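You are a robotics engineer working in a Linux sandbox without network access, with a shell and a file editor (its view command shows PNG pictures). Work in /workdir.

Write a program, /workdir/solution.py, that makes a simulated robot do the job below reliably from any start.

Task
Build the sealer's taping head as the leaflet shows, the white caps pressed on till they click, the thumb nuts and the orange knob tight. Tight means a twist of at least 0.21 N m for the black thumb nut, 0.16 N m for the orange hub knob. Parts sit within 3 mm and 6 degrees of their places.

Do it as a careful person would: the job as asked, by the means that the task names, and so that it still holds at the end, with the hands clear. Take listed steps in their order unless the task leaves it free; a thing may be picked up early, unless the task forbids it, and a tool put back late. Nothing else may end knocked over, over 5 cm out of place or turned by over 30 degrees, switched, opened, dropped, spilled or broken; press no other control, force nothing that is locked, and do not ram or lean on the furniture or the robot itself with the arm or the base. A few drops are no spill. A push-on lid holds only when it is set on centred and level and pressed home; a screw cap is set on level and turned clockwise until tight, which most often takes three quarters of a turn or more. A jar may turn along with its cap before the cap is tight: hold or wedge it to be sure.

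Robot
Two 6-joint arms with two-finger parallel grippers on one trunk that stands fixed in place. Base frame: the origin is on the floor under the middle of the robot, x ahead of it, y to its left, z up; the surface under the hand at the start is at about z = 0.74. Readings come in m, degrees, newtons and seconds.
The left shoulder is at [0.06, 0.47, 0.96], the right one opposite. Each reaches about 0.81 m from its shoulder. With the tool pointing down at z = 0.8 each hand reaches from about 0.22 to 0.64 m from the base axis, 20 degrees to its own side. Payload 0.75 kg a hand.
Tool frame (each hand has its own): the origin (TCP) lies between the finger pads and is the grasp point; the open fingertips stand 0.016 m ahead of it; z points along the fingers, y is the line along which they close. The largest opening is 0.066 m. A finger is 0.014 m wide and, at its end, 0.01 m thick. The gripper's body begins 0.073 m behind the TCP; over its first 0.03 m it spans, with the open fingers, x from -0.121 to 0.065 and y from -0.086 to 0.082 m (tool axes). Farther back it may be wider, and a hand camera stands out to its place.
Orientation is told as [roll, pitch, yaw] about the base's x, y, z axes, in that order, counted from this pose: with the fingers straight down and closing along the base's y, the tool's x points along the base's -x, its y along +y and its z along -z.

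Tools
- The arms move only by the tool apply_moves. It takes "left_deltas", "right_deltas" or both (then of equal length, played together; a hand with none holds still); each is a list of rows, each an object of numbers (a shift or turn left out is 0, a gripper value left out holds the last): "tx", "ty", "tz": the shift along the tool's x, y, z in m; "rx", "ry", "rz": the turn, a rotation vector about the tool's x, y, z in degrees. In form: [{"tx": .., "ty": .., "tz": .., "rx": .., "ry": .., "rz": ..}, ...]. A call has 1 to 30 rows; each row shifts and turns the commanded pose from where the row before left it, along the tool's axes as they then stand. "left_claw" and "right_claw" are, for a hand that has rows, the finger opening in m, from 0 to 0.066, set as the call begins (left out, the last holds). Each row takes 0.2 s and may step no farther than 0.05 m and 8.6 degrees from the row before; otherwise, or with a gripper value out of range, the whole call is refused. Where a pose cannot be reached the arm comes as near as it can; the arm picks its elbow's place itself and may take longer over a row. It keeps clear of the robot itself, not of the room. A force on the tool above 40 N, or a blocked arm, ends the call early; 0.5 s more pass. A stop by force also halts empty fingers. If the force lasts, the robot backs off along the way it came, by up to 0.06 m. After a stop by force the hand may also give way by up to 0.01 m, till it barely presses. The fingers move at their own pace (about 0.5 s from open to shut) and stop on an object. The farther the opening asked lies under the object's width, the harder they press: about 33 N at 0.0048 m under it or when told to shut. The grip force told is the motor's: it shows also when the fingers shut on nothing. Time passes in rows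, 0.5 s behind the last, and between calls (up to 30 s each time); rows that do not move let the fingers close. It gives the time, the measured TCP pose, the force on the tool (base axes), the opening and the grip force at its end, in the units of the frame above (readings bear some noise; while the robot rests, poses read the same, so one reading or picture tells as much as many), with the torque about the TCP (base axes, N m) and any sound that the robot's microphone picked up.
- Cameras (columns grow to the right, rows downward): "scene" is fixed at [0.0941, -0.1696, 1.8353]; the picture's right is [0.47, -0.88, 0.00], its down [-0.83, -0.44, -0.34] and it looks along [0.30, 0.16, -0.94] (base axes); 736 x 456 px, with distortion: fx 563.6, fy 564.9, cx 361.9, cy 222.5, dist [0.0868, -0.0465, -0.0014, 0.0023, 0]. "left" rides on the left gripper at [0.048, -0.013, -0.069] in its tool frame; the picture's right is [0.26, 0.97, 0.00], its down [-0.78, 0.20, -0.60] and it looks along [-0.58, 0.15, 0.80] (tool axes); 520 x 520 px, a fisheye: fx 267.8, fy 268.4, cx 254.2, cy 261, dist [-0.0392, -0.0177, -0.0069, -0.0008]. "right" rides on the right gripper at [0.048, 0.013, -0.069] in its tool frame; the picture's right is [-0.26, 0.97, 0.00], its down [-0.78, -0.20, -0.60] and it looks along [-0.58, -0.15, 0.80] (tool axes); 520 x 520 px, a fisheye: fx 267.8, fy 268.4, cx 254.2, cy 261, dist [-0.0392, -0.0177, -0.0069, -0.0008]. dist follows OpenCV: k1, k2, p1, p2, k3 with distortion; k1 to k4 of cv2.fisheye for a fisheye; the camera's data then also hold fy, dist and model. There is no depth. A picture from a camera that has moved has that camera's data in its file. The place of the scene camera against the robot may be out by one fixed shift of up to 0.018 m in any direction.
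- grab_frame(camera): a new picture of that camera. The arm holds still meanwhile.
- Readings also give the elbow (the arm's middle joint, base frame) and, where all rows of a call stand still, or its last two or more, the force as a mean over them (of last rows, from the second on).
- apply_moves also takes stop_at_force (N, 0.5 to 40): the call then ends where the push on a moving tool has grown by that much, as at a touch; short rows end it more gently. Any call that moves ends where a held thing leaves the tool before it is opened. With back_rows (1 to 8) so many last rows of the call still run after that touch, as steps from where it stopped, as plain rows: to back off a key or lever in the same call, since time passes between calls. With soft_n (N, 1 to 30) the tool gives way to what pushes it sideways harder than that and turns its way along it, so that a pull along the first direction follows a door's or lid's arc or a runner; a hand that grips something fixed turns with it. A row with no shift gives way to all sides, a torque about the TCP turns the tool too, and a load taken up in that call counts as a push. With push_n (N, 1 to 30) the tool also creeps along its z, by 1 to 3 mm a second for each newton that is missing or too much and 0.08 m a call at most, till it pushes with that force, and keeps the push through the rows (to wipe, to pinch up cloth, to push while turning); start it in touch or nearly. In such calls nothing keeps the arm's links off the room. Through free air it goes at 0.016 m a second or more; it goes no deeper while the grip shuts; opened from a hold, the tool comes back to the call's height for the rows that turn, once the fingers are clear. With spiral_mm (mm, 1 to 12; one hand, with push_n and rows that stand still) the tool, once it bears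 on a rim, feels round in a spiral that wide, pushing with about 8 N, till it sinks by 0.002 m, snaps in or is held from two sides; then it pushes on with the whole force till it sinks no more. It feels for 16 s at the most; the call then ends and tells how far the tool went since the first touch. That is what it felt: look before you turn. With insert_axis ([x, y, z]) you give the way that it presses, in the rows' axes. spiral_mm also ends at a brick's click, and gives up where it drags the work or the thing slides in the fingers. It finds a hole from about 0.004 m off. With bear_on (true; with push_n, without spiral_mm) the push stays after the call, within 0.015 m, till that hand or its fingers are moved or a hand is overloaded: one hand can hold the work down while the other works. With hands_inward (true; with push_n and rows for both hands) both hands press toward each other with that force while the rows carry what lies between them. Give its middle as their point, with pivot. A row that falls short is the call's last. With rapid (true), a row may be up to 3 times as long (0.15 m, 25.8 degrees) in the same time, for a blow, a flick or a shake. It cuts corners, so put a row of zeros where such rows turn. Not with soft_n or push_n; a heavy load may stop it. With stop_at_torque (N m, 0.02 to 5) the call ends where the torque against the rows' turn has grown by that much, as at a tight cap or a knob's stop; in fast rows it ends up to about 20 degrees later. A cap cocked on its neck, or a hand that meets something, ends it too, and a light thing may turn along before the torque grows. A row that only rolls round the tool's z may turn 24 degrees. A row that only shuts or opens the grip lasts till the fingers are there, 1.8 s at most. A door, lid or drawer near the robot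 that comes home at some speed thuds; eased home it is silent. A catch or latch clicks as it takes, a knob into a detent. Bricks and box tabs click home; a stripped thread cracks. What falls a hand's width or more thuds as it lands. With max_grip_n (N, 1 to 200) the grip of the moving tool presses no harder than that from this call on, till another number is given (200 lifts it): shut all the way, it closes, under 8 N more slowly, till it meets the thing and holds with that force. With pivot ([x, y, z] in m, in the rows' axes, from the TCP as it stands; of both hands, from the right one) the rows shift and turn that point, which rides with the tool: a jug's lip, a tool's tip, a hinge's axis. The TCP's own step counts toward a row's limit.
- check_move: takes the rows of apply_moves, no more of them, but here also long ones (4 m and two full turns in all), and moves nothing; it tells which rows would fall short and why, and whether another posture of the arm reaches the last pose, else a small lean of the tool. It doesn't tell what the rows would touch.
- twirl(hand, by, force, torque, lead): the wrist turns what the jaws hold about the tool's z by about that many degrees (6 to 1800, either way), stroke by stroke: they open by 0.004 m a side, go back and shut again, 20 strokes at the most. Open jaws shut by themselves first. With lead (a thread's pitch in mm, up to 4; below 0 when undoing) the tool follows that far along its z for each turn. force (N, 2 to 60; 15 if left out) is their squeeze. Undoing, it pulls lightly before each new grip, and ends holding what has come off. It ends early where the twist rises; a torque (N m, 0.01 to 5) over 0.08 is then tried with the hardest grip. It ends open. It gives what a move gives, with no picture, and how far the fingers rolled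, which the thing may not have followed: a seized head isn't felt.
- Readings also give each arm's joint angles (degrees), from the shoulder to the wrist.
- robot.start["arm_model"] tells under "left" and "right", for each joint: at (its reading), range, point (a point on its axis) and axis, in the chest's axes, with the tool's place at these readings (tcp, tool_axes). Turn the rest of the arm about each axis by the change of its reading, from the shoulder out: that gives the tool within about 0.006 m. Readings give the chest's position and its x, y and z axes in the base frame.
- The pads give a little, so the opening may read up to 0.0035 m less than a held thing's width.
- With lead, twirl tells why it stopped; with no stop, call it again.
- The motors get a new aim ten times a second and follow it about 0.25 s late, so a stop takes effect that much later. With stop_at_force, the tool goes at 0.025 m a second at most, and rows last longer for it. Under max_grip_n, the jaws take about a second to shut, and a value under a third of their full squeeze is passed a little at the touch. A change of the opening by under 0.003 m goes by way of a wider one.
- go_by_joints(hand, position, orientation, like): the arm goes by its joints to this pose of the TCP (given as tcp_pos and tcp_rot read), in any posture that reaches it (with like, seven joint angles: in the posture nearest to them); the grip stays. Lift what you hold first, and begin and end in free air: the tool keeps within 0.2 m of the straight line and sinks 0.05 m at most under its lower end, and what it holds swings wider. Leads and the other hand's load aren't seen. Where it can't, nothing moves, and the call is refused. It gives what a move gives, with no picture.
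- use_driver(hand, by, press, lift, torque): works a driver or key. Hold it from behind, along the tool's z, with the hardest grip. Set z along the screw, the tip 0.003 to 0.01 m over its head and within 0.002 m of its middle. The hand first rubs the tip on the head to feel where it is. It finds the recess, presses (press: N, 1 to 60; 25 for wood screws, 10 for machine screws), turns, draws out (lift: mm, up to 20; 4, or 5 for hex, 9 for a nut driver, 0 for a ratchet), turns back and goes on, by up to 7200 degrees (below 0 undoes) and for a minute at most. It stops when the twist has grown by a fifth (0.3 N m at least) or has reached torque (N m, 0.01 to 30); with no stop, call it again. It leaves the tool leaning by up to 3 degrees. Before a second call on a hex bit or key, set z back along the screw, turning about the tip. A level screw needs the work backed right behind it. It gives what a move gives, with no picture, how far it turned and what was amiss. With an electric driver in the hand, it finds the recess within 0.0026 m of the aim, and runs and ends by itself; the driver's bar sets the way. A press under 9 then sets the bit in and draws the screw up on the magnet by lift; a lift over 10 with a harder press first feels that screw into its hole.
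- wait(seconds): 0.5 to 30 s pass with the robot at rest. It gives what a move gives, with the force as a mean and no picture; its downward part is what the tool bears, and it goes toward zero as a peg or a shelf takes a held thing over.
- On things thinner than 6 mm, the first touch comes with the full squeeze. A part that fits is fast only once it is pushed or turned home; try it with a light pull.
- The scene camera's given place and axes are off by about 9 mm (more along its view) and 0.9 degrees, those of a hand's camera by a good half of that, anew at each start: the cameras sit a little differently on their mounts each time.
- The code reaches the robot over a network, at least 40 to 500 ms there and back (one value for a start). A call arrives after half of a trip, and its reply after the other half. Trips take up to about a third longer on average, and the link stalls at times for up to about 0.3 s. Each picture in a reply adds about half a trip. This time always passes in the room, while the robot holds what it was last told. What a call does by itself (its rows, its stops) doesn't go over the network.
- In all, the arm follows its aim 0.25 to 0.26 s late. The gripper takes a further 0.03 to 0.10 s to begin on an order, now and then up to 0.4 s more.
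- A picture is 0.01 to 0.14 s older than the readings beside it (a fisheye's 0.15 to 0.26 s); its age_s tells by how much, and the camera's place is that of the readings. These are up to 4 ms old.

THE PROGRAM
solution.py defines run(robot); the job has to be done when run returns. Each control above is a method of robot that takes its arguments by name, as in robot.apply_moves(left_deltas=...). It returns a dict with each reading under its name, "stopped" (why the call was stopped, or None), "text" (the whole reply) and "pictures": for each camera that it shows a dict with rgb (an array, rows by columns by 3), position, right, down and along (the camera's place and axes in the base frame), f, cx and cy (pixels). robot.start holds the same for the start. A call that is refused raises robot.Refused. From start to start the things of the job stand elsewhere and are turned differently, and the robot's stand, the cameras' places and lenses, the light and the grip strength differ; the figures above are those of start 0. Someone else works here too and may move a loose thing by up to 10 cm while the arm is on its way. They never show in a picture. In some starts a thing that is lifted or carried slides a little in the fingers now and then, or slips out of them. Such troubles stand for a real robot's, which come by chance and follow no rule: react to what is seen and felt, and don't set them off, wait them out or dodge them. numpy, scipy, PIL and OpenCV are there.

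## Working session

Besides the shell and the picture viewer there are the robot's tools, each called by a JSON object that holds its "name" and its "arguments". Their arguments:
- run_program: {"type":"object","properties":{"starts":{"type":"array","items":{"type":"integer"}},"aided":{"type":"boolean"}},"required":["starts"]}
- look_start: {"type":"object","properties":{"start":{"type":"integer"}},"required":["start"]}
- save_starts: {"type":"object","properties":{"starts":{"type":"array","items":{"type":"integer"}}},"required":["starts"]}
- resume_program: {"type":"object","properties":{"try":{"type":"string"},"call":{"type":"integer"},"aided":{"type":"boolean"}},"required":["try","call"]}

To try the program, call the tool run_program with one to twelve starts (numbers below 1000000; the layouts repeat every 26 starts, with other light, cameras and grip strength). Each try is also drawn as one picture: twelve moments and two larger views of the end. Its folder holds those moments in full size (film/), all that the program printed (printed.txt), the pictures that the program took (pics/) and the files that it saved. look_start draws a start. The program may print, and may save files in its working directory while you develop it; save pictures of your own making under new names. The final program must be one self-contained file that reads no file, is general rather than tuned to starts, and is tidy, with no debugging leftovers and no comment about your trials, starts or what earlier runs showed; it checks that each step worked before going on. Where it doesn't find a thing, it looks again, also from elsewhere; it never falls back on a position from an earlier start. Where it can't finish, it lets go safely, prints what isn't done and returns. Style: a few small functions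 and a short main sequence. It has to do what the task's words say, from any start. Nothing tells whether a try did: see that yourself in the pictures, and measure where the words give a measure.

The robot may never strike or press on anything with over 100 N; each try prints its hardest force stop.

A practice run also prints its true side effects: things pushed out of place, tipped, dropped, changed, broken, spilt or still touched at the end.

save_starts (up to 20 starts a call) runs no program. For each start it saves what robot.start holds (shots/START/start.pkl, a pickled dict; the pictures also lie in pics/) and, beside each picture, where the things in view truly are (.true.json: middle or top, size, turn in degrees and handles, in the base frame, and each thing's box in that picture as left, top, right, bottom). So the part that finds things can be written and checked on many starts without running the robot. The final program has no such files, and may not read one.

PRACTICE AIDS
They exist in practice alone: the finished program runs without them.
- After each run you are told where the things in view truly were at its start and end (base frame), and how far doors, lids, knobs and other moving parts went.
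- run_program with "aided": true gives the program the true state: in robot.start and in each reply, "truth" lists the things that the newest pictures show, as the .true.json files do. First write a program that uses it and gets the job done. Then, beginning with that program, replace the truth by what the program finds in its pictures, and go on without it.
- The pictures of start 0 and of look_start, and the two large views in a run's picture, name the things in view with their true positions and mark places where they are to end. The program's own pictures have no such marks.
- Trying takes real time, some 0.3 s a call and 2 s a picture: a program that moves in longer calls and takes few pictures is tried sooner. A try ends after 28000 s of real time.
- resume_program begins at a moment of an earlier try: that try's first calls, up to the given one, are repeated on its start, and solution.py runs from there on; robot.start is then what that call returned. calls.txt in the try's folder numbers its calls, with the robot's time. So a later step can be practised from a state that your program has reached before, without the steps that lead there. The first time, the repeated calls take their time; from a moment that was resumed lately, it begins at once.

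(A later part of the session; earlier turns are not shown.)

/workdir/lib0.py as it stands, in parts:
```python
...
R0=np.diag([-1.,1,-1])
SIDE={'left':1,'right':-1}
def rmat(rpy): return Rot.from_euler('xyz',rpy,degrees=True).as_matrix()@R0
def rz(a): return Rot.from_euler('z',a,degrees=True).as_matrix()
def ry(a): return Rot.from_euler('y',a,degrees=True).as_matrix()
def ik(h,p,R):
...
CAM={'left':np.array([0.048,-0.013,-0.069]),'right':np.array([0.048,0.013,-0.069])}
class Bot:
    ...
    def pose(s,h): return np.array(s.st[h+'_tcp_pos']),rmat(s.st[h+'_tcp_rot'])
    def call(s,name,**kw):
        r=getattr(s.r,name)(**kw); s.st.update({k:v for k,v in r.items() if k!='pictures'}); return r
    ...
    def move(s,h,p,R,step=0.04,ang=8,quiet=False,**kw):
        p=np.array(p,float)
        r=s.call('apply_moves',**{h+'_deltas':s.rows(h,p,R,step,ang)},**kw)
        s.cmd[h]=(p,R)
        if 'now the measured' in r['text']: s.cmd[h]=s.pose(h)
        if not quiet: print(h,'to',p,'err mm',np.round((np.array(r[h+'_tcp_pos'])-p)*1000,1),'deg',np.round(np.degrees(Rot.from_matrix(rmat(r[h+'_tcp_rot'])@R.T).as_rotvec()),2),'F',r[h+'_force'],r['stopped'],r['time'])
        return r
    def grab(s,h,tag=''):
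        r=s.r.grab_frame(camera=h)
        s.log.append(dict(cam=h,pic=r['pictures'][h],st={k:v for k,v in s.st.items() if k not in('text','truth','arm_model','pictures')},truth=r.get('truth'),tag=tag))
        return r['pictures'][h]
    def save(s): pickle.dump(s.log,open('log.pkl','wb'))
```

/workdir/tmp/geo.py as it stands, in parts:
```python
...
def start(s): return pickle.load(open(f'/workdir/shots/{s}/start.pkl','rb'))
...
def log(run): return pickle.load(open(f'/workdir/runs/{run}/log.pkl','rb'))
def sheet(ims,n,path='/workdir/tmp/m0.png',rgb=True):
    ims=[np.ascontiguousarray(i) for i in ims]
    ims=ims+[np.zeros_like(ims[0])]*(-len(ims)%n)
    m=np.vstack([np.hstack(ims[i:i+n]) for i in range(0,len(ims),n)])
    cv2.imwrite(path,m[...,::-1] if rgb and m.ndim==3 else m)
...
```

View /workdir/tmp/m0.png

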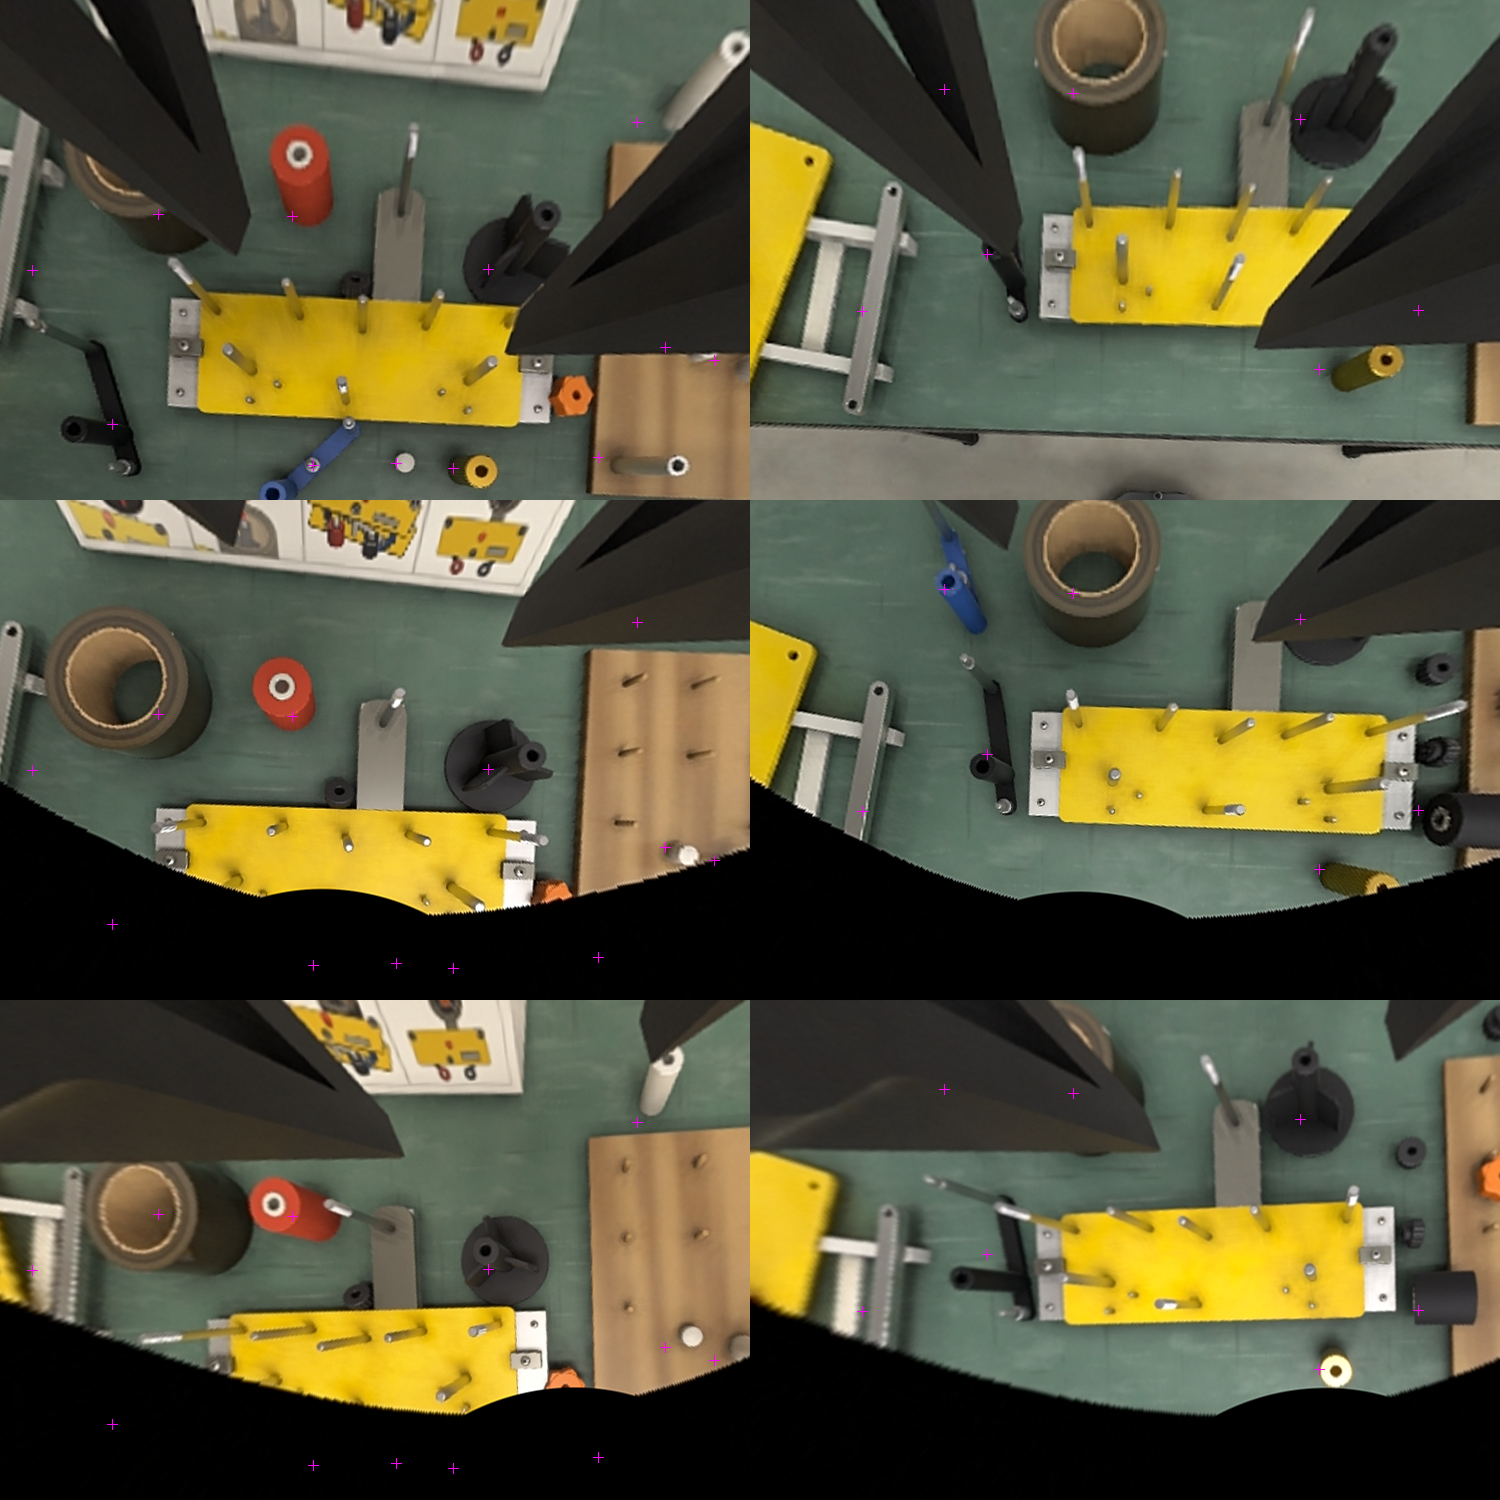

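```bash
cd /workdir; cat > ex3.py <<'E'
def look(b,h,T,zt,yaw,pit,tag,ang=8):
    R=rz(yaw)@rmat([0,-pit,0]); T=np.array(T)
    v=R@np.array([-np.sin(np.radians(ang)),0.15*SIDE[h],np.cos(np.radians(ang))])
    zc=zt+(R@CAM[h])[2]
    p=T-v*(T[2]-zc)/v[2]-R@CAM[h]
    if ik(h,p,R) is None: print('no',tag,yaw); return
    b.move(h,p,R,step=0.025,quiet=True); b.grab(h,tag)
def run(robot):
    b=Bot(robot); x0=robot.start['left_tcp_pos'][0]
    if abs(x0-0.3846)<0.002:
        b.move('right',(0.3,-0.45,1.03),R0,quiet=True); h='left'
        for T,yaw,pit in (((0.39,0.19,0.76),0,0),((0.39,0.19,0.76),-70,0),((0.39,0.19,0.76),-70,30),((0.39,0.09,0.76),-20,0),((0.39,0.09,0.76),-90,10),((0.39,0.09,0.76),-30,30),((0.39,0.0,0.76),-50,15),((0.39,0.0,0.76),-50,35),((0.5,0.06,0.76),-30,25)):
            look(b,h,T,0.885,yaw,pit,'plate')
        look(b,h,(0.326,0.337,0.77),0.9,0,0,'blackarm')
        for yaw,pit in ((0,0),(-70,0),(-70,25),(90,0)): look(b,h,(0.326,0.337,0.76),0.85,yaw,pit,'blackarm',15)
        look(b,h,(0.285,0.137,0.77),0.9,0,0,'bluearm')
        for yaw,pit in ((-40,0),(-130,0),(-130,20),(40,0)): look(b,h,(0.275,0.137,0.76),0.86,yaw,pit,'bluearm',15)
        look(b,h,(0.48,0.418,0.76),0.9,0,0,'link')
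        for T,yaw,pit in (((0.39,0.43,0.76),0,0),((0.39,0.43,0.76),80,20),((0.57,0.4,0.76),0,10),((0.488,0.556,0.76),0,0),((0.488,0.556,0.76),60,20)): look(b,h,T,0.83,yaw,pit,'link',15)
        look(b,h,(0.535,0.292,0.76),0.86,0,0,'roll',15);look(b,h,(0.535,0.292,0.76),0.86,0,30,'roll',15)
    elif abs(x0-0.3416)<0.002:
        b.move('left',(0.3,0.45,1.03),R0,quiet=True); h='right'
        for T,z,yaw,pit in (((0.631,-0.1,0.76),0.86,30,25),((0.631,-0.1,0.76),0.86,0,40),((0.59,-0.2,0.75),0.83,30,10),((0.66,-0.27,0.75),0.81,20,25),((0.72,-0.3,0.75),0.83,20,35),((0.56,-0.28,0.75),0.81,0,0),((0.56,-0.28,0.75),0.83,0,30),((0.5,-0.2,0.75),0.85,30,0),((0.436,-0.319,0.78),0.85,0,0),((0.489,-0.424,0.79),0.85,0,0),((0.489,-0.424,0.79),0.85,0,30),((0.599,-0.504,0.75),0.8,0,0),((0.599,-0.504,0.75),0.82,0,30),((0.448,-0.517,0.78),0.84,0,0),((0.381,-0.119,0.78),0.86,0,0)):
            look(b,h,T,z,yaw,pit,'part',20)
    else:
        h='right'; b.move('left',(0.3,0.45,1.03),R0,quiet=True)
        for P in ((0.42,-0.04,0.9),(0.4,-0.35,0.9)):
            P=np.array(P); b.move(h,P+(0,0,0.05),R0); b.move(h,P,R0,step=0.01)
            for ax in range(3):
                o=[]
                for d in (1,2,3,4,6,4,3,2,1,0,-1,-2,-4,-6,-3,0):
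                    p=P.copy(); p[ax]+=d/1000; r=b.move(h,p,R0,quiet=True); o.append([d,*np.round((b.pose(h)[0]-P)*1000,1)])
                print(ax); print(np.array(o).T)
            for k in range(3):
                b.call('wait',seconds=1); print((b.pose(h)[0]-P)*1000)
    b.save()
E
cat lib0.py ex3.py > solution.py
```

```text
(no output)
```

{"name": "run_program", "arguments": {"starts": [2,6,0]}}

```text
start 2: the program ran to its end; ended at 70 s after 55 calls; force stops 0; side effects: none; picture: runs/007_start2/film.png
truly, at the start (base frame, m): black swing arm middle [0.326, 0.337, 0.773], turned 19.0 degrees; red rubber roller middle [0.533, 0.158, 0.765], turned 82.0 degrees; blue swing arm middle [0.285, 0.137, 0.773], turned -44.0 degrees; black rubber roller middle [0.304, -0.415, 0.765], turned 113.0 degrees; link bar middle [0.48, 0.418, 0.76], turned -10.0 degrees; white guide roller middle [0.628, -0.187, 0.767], turned 98.0 degrees; knurled brass roller middle [0.282, -0.003, 0.767], turned -144.0 degrees; white guide roller middle [0.39, -0.264, 0.777], turned -33.0 degrees; spacer tube middle [0.293, -0.148, 0.78], turned -166.0 degrees; spacer tube middle [0.633, -0.313, 0.77], turned -149.0 degrees; spacer tube middle [0.335, -0.308, 0.78], turned 168.0 degrees; yellow cover plate middle [0.488, 0.556, 0.773], turned 17.0 degrees; tape hub middle [0.481, -0.038, 0.773], turned 41.0 degrees; small tape roll middle [0.535, 0.292, 0.764], turned -33.0 degrees; axle cap middle [0.287, 0.054, 0.747], turned 156.0 degrees; axle cap middle [0.403, -0.215, 0.757], turned 153.0 degrees
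truly, at the end (base frame, m): black swing arm middle [0.326, 0.337, 0.773], turned 19.0 degrees; red rubber roller middle [0.533, 0.158, 0.765], turned 82.0 degrees; blue swing arm middle [0.285, 0.137, 0.773], turned -44.0 degrees; black rubber roller middle [0.304, -0.415, 0.765], turned 113.0 degrees; link bar middle [0.48, 0.418, 0.76], turned -10.0 degrees; knurled brass roller middle [0.282, -0.003, 0.767], turned -144.0 degrees; white guide roller middle [0.39, -0.264, 0.777], turned -33.0 degrees; spacer tube middle [0.293, -0.148, 0.78], turned -166.0 degrees; spacer tube middle [0.633, -0.313, 0.77], turned -149.0 degrees; spacer tube middle [0.335, -0.308, 0.78], turned 168.0 degrees; yellow cover plate middle [0.488, 0.556, 0.773], turned 17.0 degrees; tape hub middle [0.481, -0.038, 0.773], turned 41.0 degrees; small tape roll middle [0.535, 0.292, 0.764], turned -33.0 degrees; axle cap middle [0.287, 0.054, 0.747], turned 156.0 degrees; axle cap middle [0.403, -0.215, 0.757], turned 153.0 degrees; black thumb nut middle [0.378, -0.369, 0.748], turned 82.0 degrees

start 6: the program ran to its end; ended at 36 s after 31 calls; force stops 0; side effects: none; picture: runs/007_start6/film.png
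truly, at the start (base frame, m): black swing arm middle [0.496, 0.213, 0.773], turned 9.0 degrees; red rubber roller middle [0.436, -0.319, 0.775], turned 176.0 degrees; blue swing arm middle [0.66, 0.256, 0.773], turned 19.0 degrees; black rubber roller middle [0.44, -0.218, 0.77], turned 47.0 degrees; link bar middle [0.439, 0.337, 0.76], turned -9.0 degrees; white guide roller middle [0.775, -0.345, 0.767], turned -24.0 degrees; knurled brass roller middle [0.381, -0.119, 0.767], turned 83.0 degrees; white guide roller middle [0.448, -0.517, 0.767], turned 175.0 degrees; spacer tube middle [0.487, -0.33, 0.78], turned -9.0 degrees; spacer tube middle [0.489, -0.424, 0.78], turned 174.0 degrees; spacer tube middle [0.787, -0.277, 0.77], turned 89.0 degrees; yellow cover plate middle [0.46, 0.489, 0.773], turned 161.0 degrees; tape hub middle [0.631, -0.1, 0.773], turned 22.0 degrees; small tape roll middle [0.656, 0.127, 0.764], turned 3.0 degrees; axle cap middle [0.382, -0.49, 0.747], turned -60.0 degrees; axle cap middle [0.599, -0.504, 0.747], turned -167.0 degrees
truly, at the end (base frame, m): black swing arm middle [0.496, 0.213, 0.773], turned 9.0 degrees; red rubber roller middle [0.436, -0.319, 0.775], turned 176.0 degrees; blue swing arm middle [0.66, 0.256, 0.773], turned 19.0 degrees; black rubber roller middle [0.44, -0.218, 0.77], turned 47.0 degrees; link bar middle [0.439, 0.337, 0.76], turned -9.0 degrees; white guide roller middle [0.775, -0.345, 0.767], turned -24.0 degrees; knurled brass roller middle [0.381, -0.119, 0.767], turned 83.0 degrees; white guide roller middle [0.448, -0.517, 0.767], turned 175.0 degrees; spacer tube middle [0.487, -0.33, 0.78], turned -9.0 degrees; spacer tube middle [0.489, -0.424, 0.78], turned 174.0 degrees;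 spacer tube middle [0.787, -0.277, 0.77], turned 89.0 degrees; yellow cover plate middle [0.46, 0.489, 0.773], turned 161.0 degrees; tape hub middle [0.631, -0.1, 0.773], turned 22.0 degrees; small tape roll middle [0.656, 0.127, 0.764], turned 3.0 degrees; axle cap middle [0.382, -0.49, 0.747], turned -60.0 degrees; axle cap middle [0.599, -0.504, 0.747], turned -167.0 degrees

start 0: the program ran to its end; ended at 101 s after 107 calls; force stops 0; side effects: none; picture: runs/007_start0/film.png
truly, at the start (base frame, m): black swing arm middle [0.431, 0.262, 0.773], turned -6.0 degrees; red rubber roller middle [0.364, -0.282, 0.775], turned -178.0 degrees; blue swing arm middle [0.608, 0.241, 0.773], turned -1.0 degrees; black rubber roller middle [0.463, -0.461, 0.765], turned 17.0 degrees; link bar middle [0.476, 0.342, 0.76], turned -4.0 degrees; white guide roller middle [0.419, -0.364, 0.777], turned 73.0 degrees; knurled brass roller middle [0.734, -0.269, 0.767], turned -71.0 degrees; white guide roller middle [0.463, -0.315, 0.777], turned 57.0 degrees; spacer tube middle [0.364, -0.15, 0.77], turned 67.0 degrees; spacer tube middle [0.346, -0.101, 0.77], turned -9.0 degrees; spacer tube middle [0.495, -0.258, 0.78], turned -76.0 degrees; yellow cover plate middle [0.521, 0.487, 0.773], turned 11.0 degrees; tape hub middle [0.603, -0.056, 0.773], turned -168.0 degrees; small tape roll middle [0.56, 0.132, 0.764], turned 76.0 degrees; axle cap middle [0.604, 0.026, 0.747], turned -153.0 degrees; axle cap middle [0.657, -0.151, 0.747], turned 122.0 degrees
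truly, at the end (base frame, m): black swing arm middle [0.431, 0.262, 0.773], turned -6.0 degrees; red rubber roller middle [0.364, -0.282, 0.775], turned -178.0 degrees; blue swing arm middle [0.608, 0.241, 0.773], turned -1.0 degrees; black rubber roller middle [0.463, -0.461, 0.765], turned 17.0 degrees; link bar middle [0.476, 0.342, 0.76], turned -4.0 degrees; white guide roller middle [0.419, -0.364, 0.777], turned 73.0 degrees; knurled brass roller middle [0.734, -0.269, 0.767], turned -71.0 degrees; white guide roller middle [0.463, -0.315, 0.777], turned 57.0 degrees; spacer tube middle [0.364, -0.15, 0.77], turned 67.0 degrees; spacer tube middle [0.346, -0.101, 0.77], turned -9.0 degrees; spacer tube middle [0.495, -0.258, 0.78], turned -76.0 degrees; yellow cover plate middle [0.521, 0.487, 0.773], turned 11.0 degrees; tape hub middle [0.603, -0.056, 0.773], turned -168.0 degrees; small tape roll middle [0.56, 0.132, 0.764], turned 76.0 degrees; axle cap middle [0.604, 0.026, 0.747], turned -153.0 degrees; axle cap middle [0.657, -0.151, 0.747], turned 122.0 degrees
 0.3 -6.6] deg [-0.7  0.5  0.1] F [11.9, 13.0, 2.7] None 5.3
0
[[  1.    2.    3.    4.    6.    4.    3.    2.    1.    0.   -1.   -2.   -4.   -6.   -3.    0. ]
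 [  0.2   0.4   2.1   2.4   4.7   4.8   4.9   3.8   2.3   1.4   0.   -0.5  -2.5  -4.4  -4.8  -3. ]
 [  0.2   0.1   0.5   0.5   0.8   0.8   0.8  -0.2  -0.7  -1.1  -1.8  -1.3  -1.6  -1.7  -1.4  -0.6]
 [ -6.7  -6.5  -2.9  -2.7   2.3   1.8   1.6  -1.1  -4.8  -7.2 -10.1 -10.1 -13.2 -15.4 -15.1 -10.9]]
1
[[  1.    2.    3.    4.    6.    4.    3.    2.    1.    0.   -1.   -2.   -4.   -6.   -3.    0. ]
 [ -1.4  -0.6   0.    0.1   1.7   1.6   1.5   0.2  -0.5  -0.5  -1.2  -1.2  -1.7  -1.7  -1.9  -0.1]
 [  0.3   1.5   2.1   2.3   4.    4.1   4.    2.2   1.7   1.6   0.   -1.1  -3.   -4.5  -4.9  -2.9]
 [ -6.3  -2.4  -0.4   0.    3.4   2.3   2.   -3.1  -4.4  -4.6  -8.5 -10.8 -15.1 -15.6 -15.5  -8.7]]
2
[[ 1.   2.   3.   4.   6.   4.   3.   2.   1.   0.  -1.  -2.  -4.  -6.  -3.   0. ]
 [-0.3 -0.2  0.2  0.4  0.   0.2  0.4  0.5  0.6  0.9  1.2  1.2  1.6  1.1  0.6 -0.3]
 [-2.7 -2.6 -2.4 -1.9 -2.3 -1.7 -1.4 -1.2 -1.  -0.3 -0.2 -0.2  0.3  0.1 -0.5 -1.3]
 [-7.9 -6.5 -5.4 -3.4 -3.  -1.9 -1.7 -1.8 -1.8 -1.6 -2.4 -2.5 -3.9 -7.4 -7.2 -7. ]]
[-0.3 -1.3 -6.6]
[-0.3 -1.1 -6.5]
[-0.3 -1.  -6.2]
right to [ 0.4  -0.35  0.95] err mm [-0.2  2.4 -5.7] deg [0.2 1.  0.2] F [11.3, 3.2, 0.7] None 53.5
right to [ 0.4  -0.35  0.9 ] err mm [1.4 1.7 5.9] deg [ 0.8 -0.5  0.1] F [2.4, 1.6, 5.3] None 55.4
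0
[[ 1.   2.   3.   4.   6.   4.   3.   2.   1.   0.  -1.  -2.  -4.  -6.  -3.   0. ]
 [ 1.1  1.1  0.8  1.1  3.   3.2  3.2  3.1  2.1  1.6 -0.3 -1.3 -3.1 -5.  -5.3 -4.1]
 [ 1.5  1.4  1.2  0.5  1.1  1.1  1.2  1.1  0.8  0.7 -0.1 -0.1 -0.1  0.3  0.2  0.5]
 [ 5.2  3.2  2.6  2.4  2.   2.   2.   1.9  1.2  0.9 -1.  -1.4 -2.8 -3.9 -3.9 -3. ]]
1
[[ 1.   2.   3.   4.   6.   4.   3.   2.   1.   0.  -1.  -2.  -4.  -6.  -3.   0. ]
 [-2.5 -2.4 -2.  -1.9 -2.2 -2.1 -1.7 -1.2 -0.9 -0.6 -0.7 -0.5 -0.2 -0.6 -0.5 -1.5]
 [ 0.9  1.3  2.   2.7  5.2  5.3  4.8  3.3  2.7  1.8  0.8  0.  -1.1 -3.7 -3.4 -0.7]
 [-1.8 -1.6 -1.  -0.5 -0.3 -0.1  0.   0.2  0.3  0.1  0.  -0.3 -0.2 -1.2 -1.3 -1. ]]
2
[[ 1.   2.   3.   4.   6.   4.   3.   2.   1.   0.  -1.  -2.  -4.  -6.  -3.   0. ]
 [-1.6 -1.7 -2.4 -2.7 -3.2 -2.9 -2.6 -1.9 -1.3 -0.9 -0.2  0.2  0.7  1.4  1.1 -0.6]
 [-0.3 -0.2 -0.4 -0.5 -0.7 -0.6 -0.3  0.2  0.1  0.3  0.4  0.7  0.9  1.1  1.   0.5]
 [-0.9 -0.8 -0.9 -0.6 -0.2  0.1  0.3  0.5  0.4  0.4  0.4  0.1 -0.1 -0.6 -0.8 -0.9]]
[-0.6  0.5 -0.7]
[-0.6  0.6 -0.6]
[-0.5  0.6 -0.5]
```

```bash
cd /workdir/tmp
python3 -c "
from geo import *
L=log('007_start2')
sheet([L[i]['pic']['rgb'][::-1,::-1] for i in range(9)],3)
sheet([L[i]['pic']['rgb'][::-1,::-1] for i in (10,11,12,15,16,17,20,21,23)],3,'m1.png')
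L=log('007_start6')
sheet([L[i]['pic']['rgb'][::-1,::-1] for i in (0,2,3,4,6,7,8,10,12)],3,'m2.png')
"
```

```text
(no output)
```

View /workdir/tmp/m0.png

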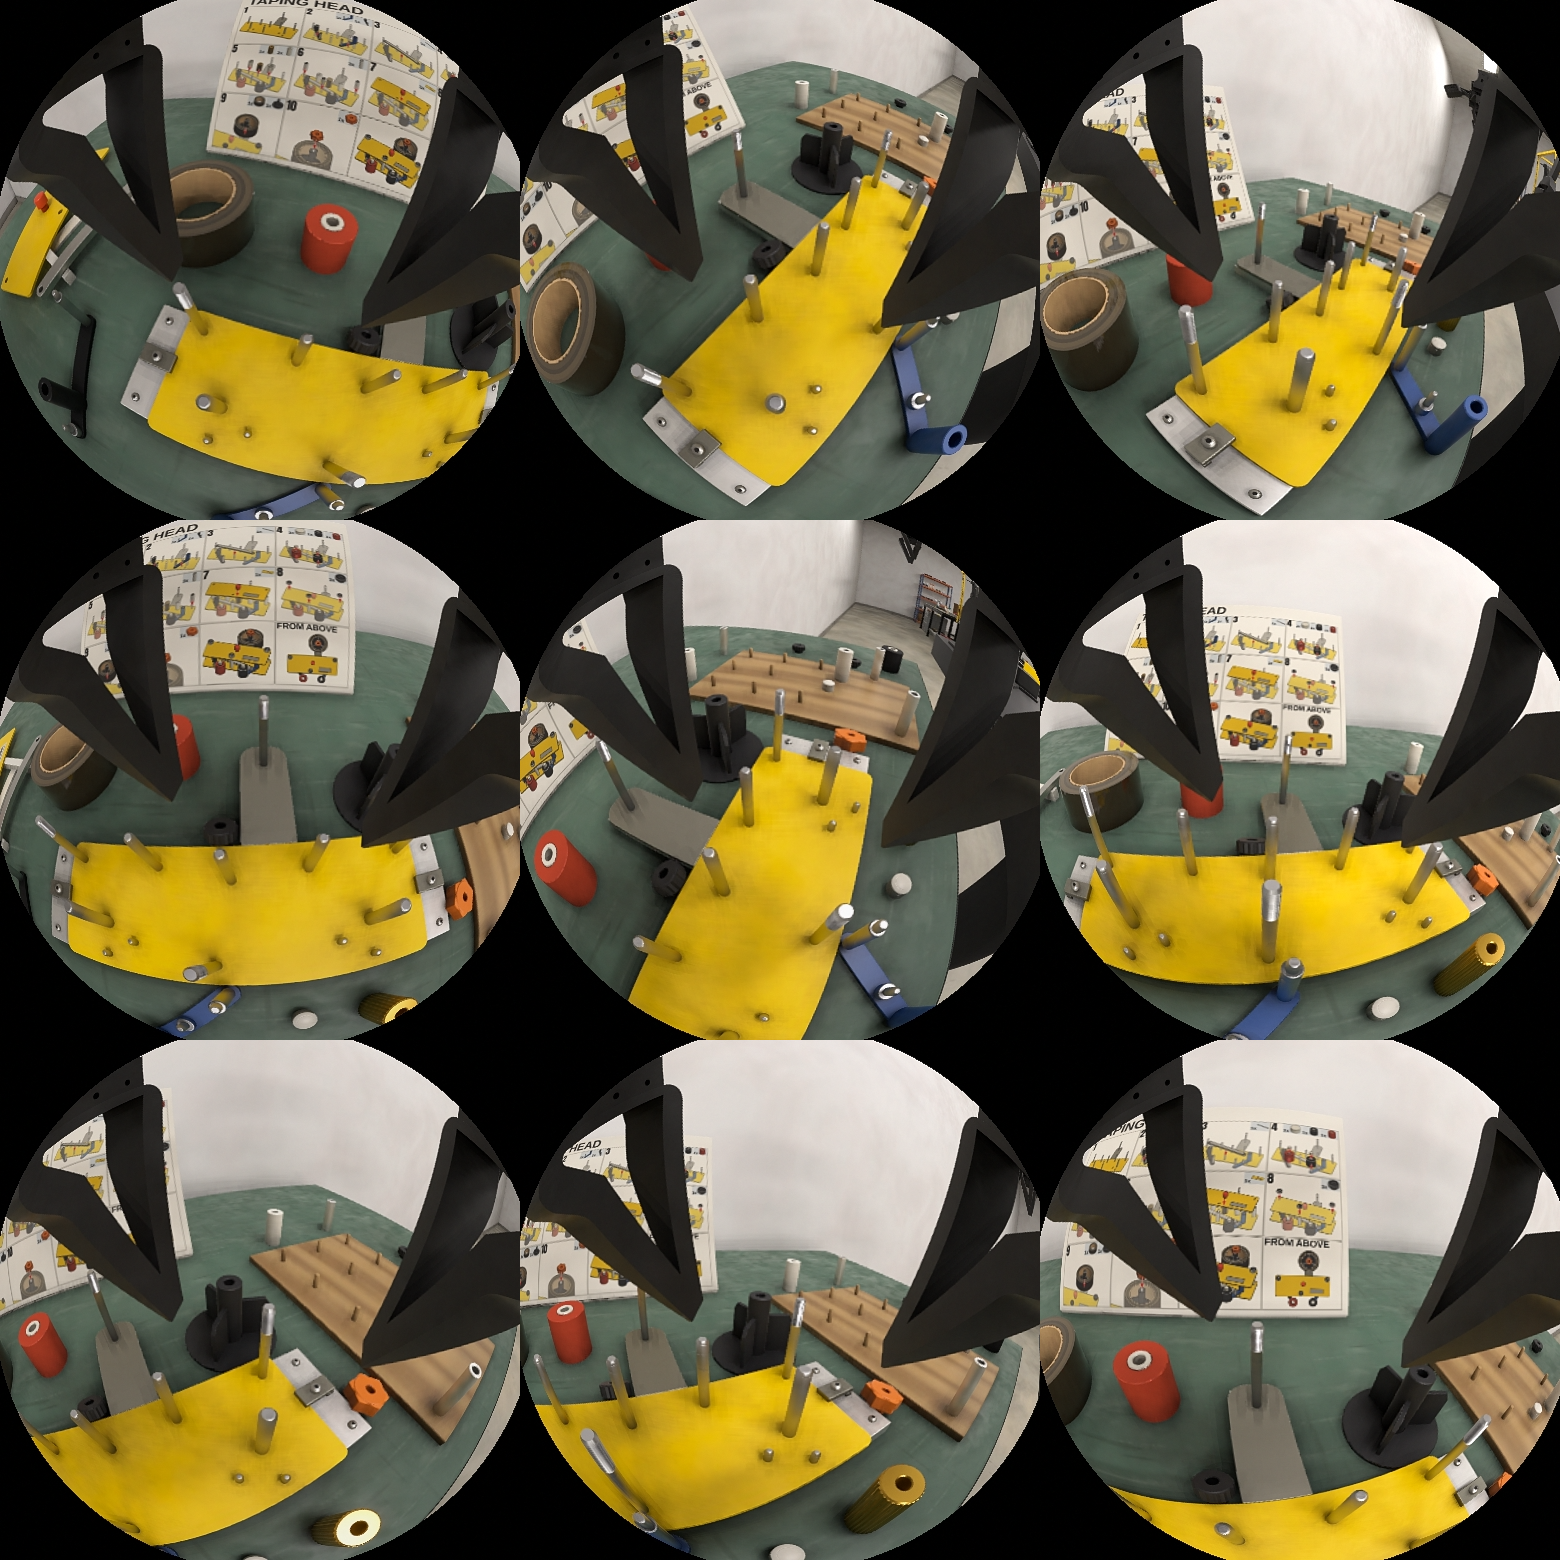

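View /workdir/tmp/m1.png

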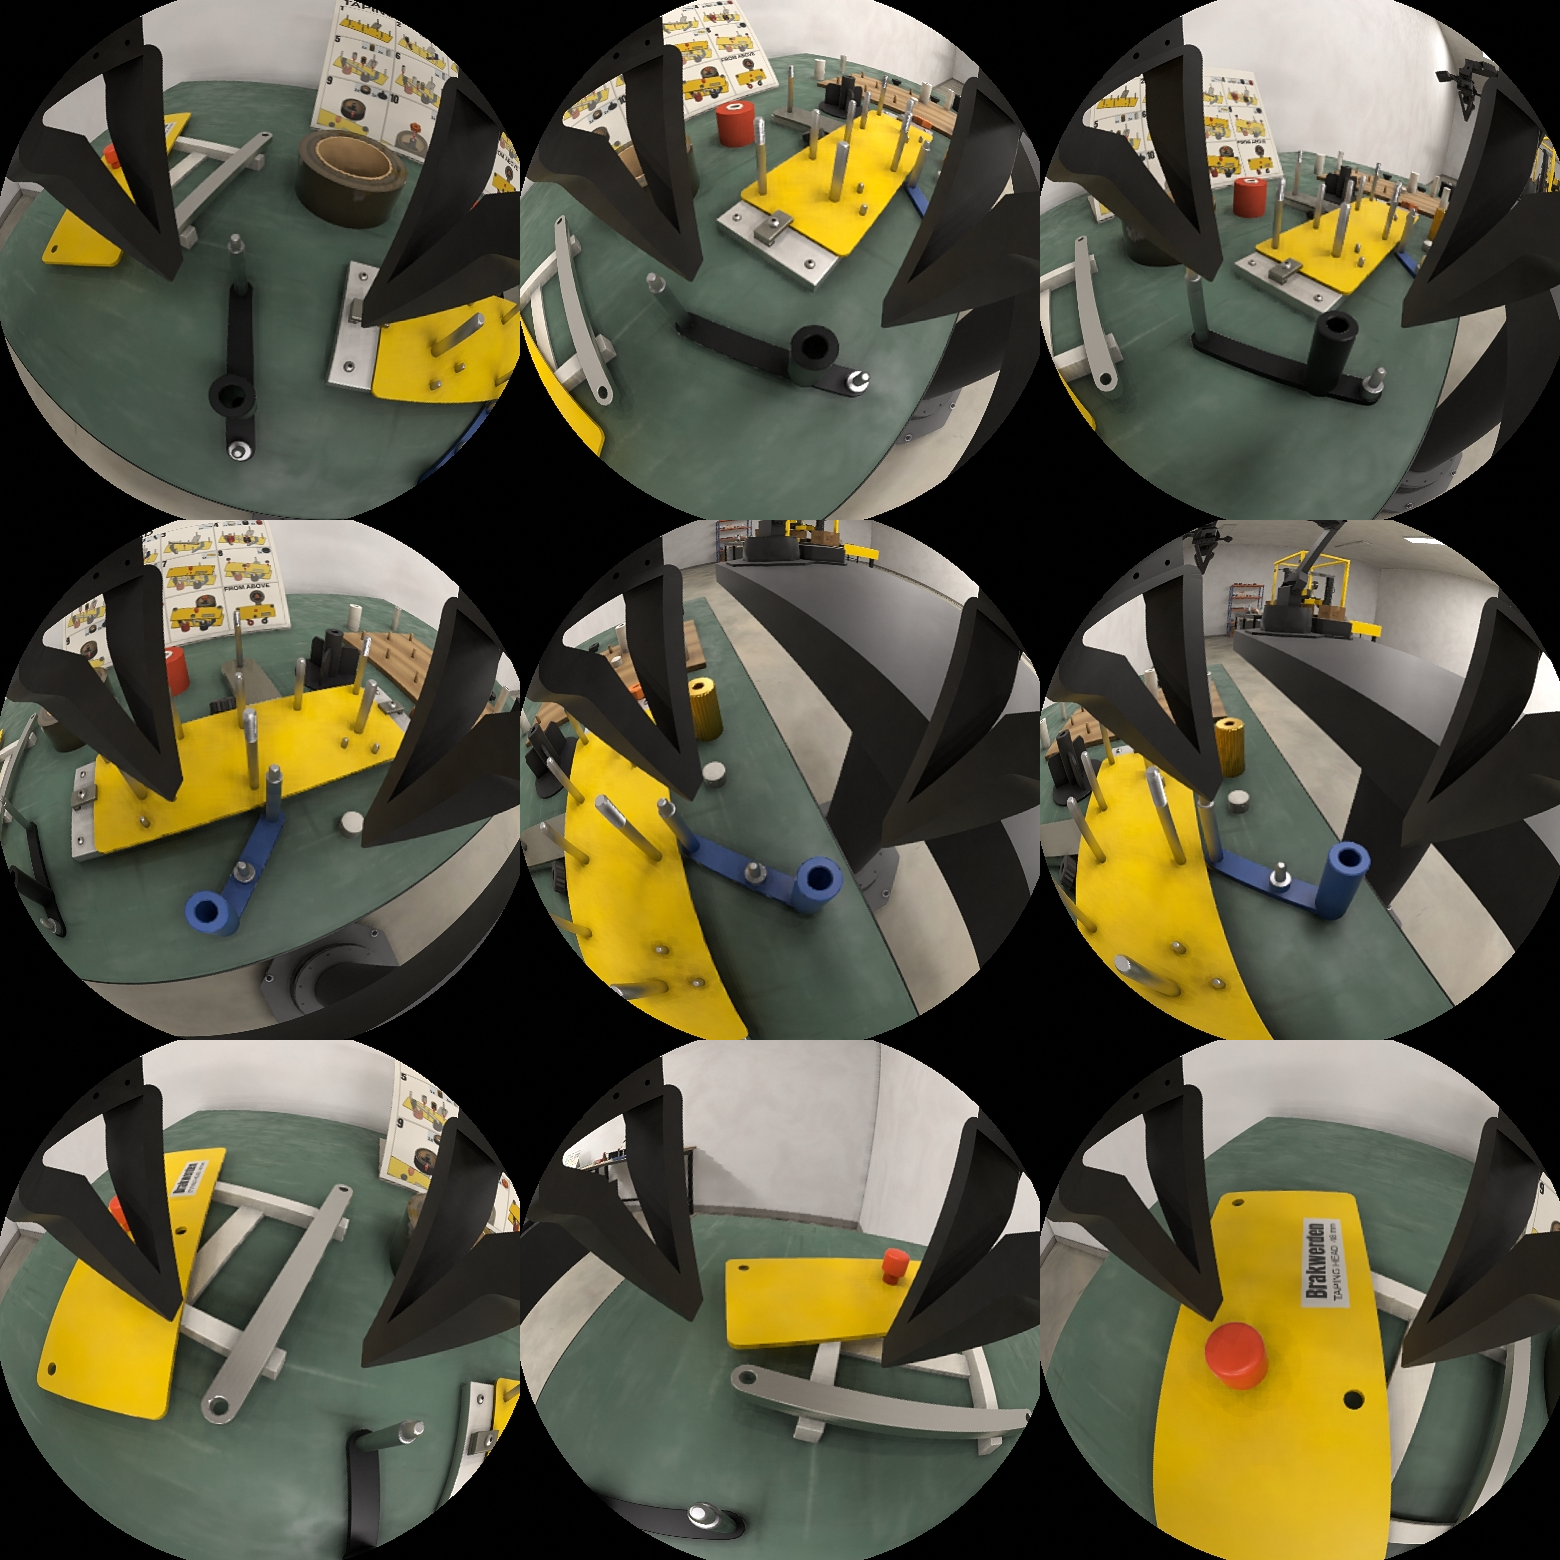

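View /workdir/tmp/m2.png

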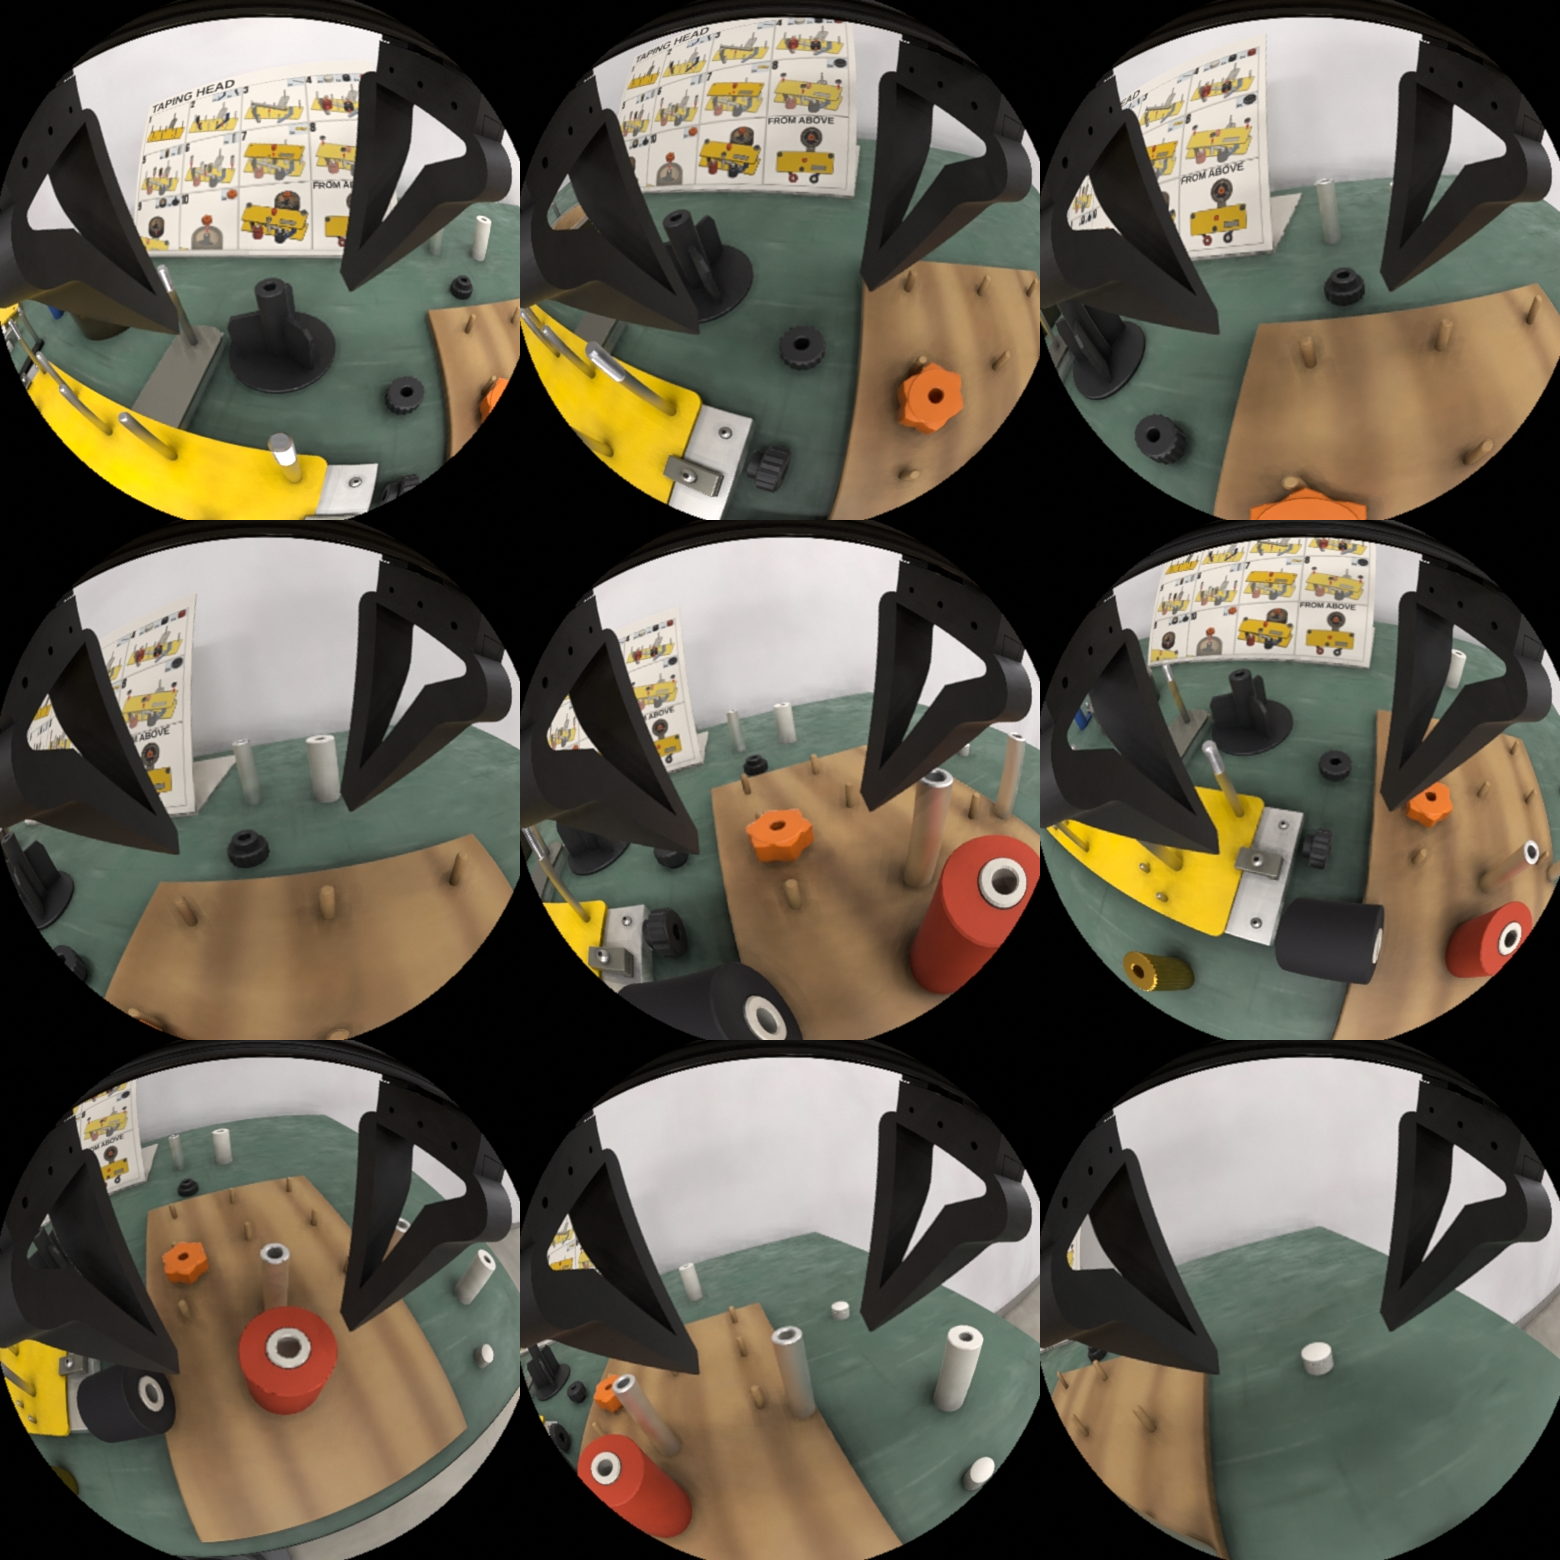

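```bash
cd /workdir
cat >> lib0.py <<'E'
def fk(h,q):
    s=SIDE[h]; A=rz(-s*q[0])@ry(q[1]); B=A@ry(q[3]); R=B@rz(-s*q[4])@ry(q[5])@rz(-s*q[6])
    return np.array([0.06,0.47*s,0.96])+A@np.array([0.06,0,0.3])+B[:,2]*0.3+R[:,2]*0.1998,R
E
cat > ex4.py <<'E'
def run(robot):
    b=Bot(robot); x0=robot.start['left_tcp_pos'][0]
    if abs(x0-0.3846)<0.002:
        b.move('right',(0.3,-0.3,1.05),R0,quiet=True); b.move('left',(0.25,0.25,1.1),R0,quiet=True)
        b.move('right',(0.42,-0.1,1.0),R0,quiet=True)
        Rl=rz(-90)@rmat([0,-54,0])
        b.move('left',np.array((0.41,0.12,1.03))-Rl@CAM['left'],Rl,quiet=True)
        for yaw in (0,45,90,135,180):
            b.move('right',(0.42,-0.1,1.0),rz(yaw),quiet=True) if 0 else b.move('right',(0.42,-0.1,1.0),rz(yaw)@R0,quiet=True)
            b.grab('left',f'g{yaw}')
        b.move('right',(0.42,-0.1,1.0),rz(90)@R0,quiet=True)
        b.move('left',(0.3,0.4,1.1),rz(-45)@R0,quiet=True)
        b.move('right',(0.45,-0.4,1.1),rmat([0,-50,0]),quiet=True)
        b.move('left',(0.45,0.4,1.1),rmat([0,-50,0]),quiet=True)
        for g in (0.066,0.05,0.03,0.016,0.0):
            r=b.call('apply_moves',left_deltas=[{}]*4,right_deltas=[{}]*4,left_claw=g,right_claw=g); print(r['left_finger_gap'],r['left_finger_force'])
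            b.grab('left',f'f{g}'); b.grab('right',f'f{g}')
        b.save()
    else:
        rec=[]; rng=np.random.default_rng(1)
        b.move('left',(0.3,0.45,1.03),R0,quiet=True)
        for h,P,pit,yaw in (('right',(0.4,-0.06,0.92),0,30),('right',(0.38,-0.4,0.9),0,0),('left',(0.56,0.05,0.92),35,-40)):
            R=rz(yaw)@rmat([0,-pit,0]); b.move(h,P,R,quiet=True); q0=ik(h,P,R)
            for d in (2,2.5,2.7,2.9,2.4,2,1.6,1.2,0.8,0.4,0,-.4,-.8,-1.2,-1.4,-1.6,-1,-.6,-.2,.2,.6,1,1.4,4,-4,0):
                q=q0+d*np.array([1,-1,0,1,1,1,1]); r=b.move(h,*fk(h,q),quiet=True)
                rec.append((h,q,ik(h,*b.pose(h)),r[h+'_joint angles'],r[h+'_force'],r[h+'_torque'],r[h+'_elbow']))
        pickle.dump(rec,open('rec.pkl','wb'))
E
cat lib0.py ex4.py > solution.py
```

```text
(no output)
```

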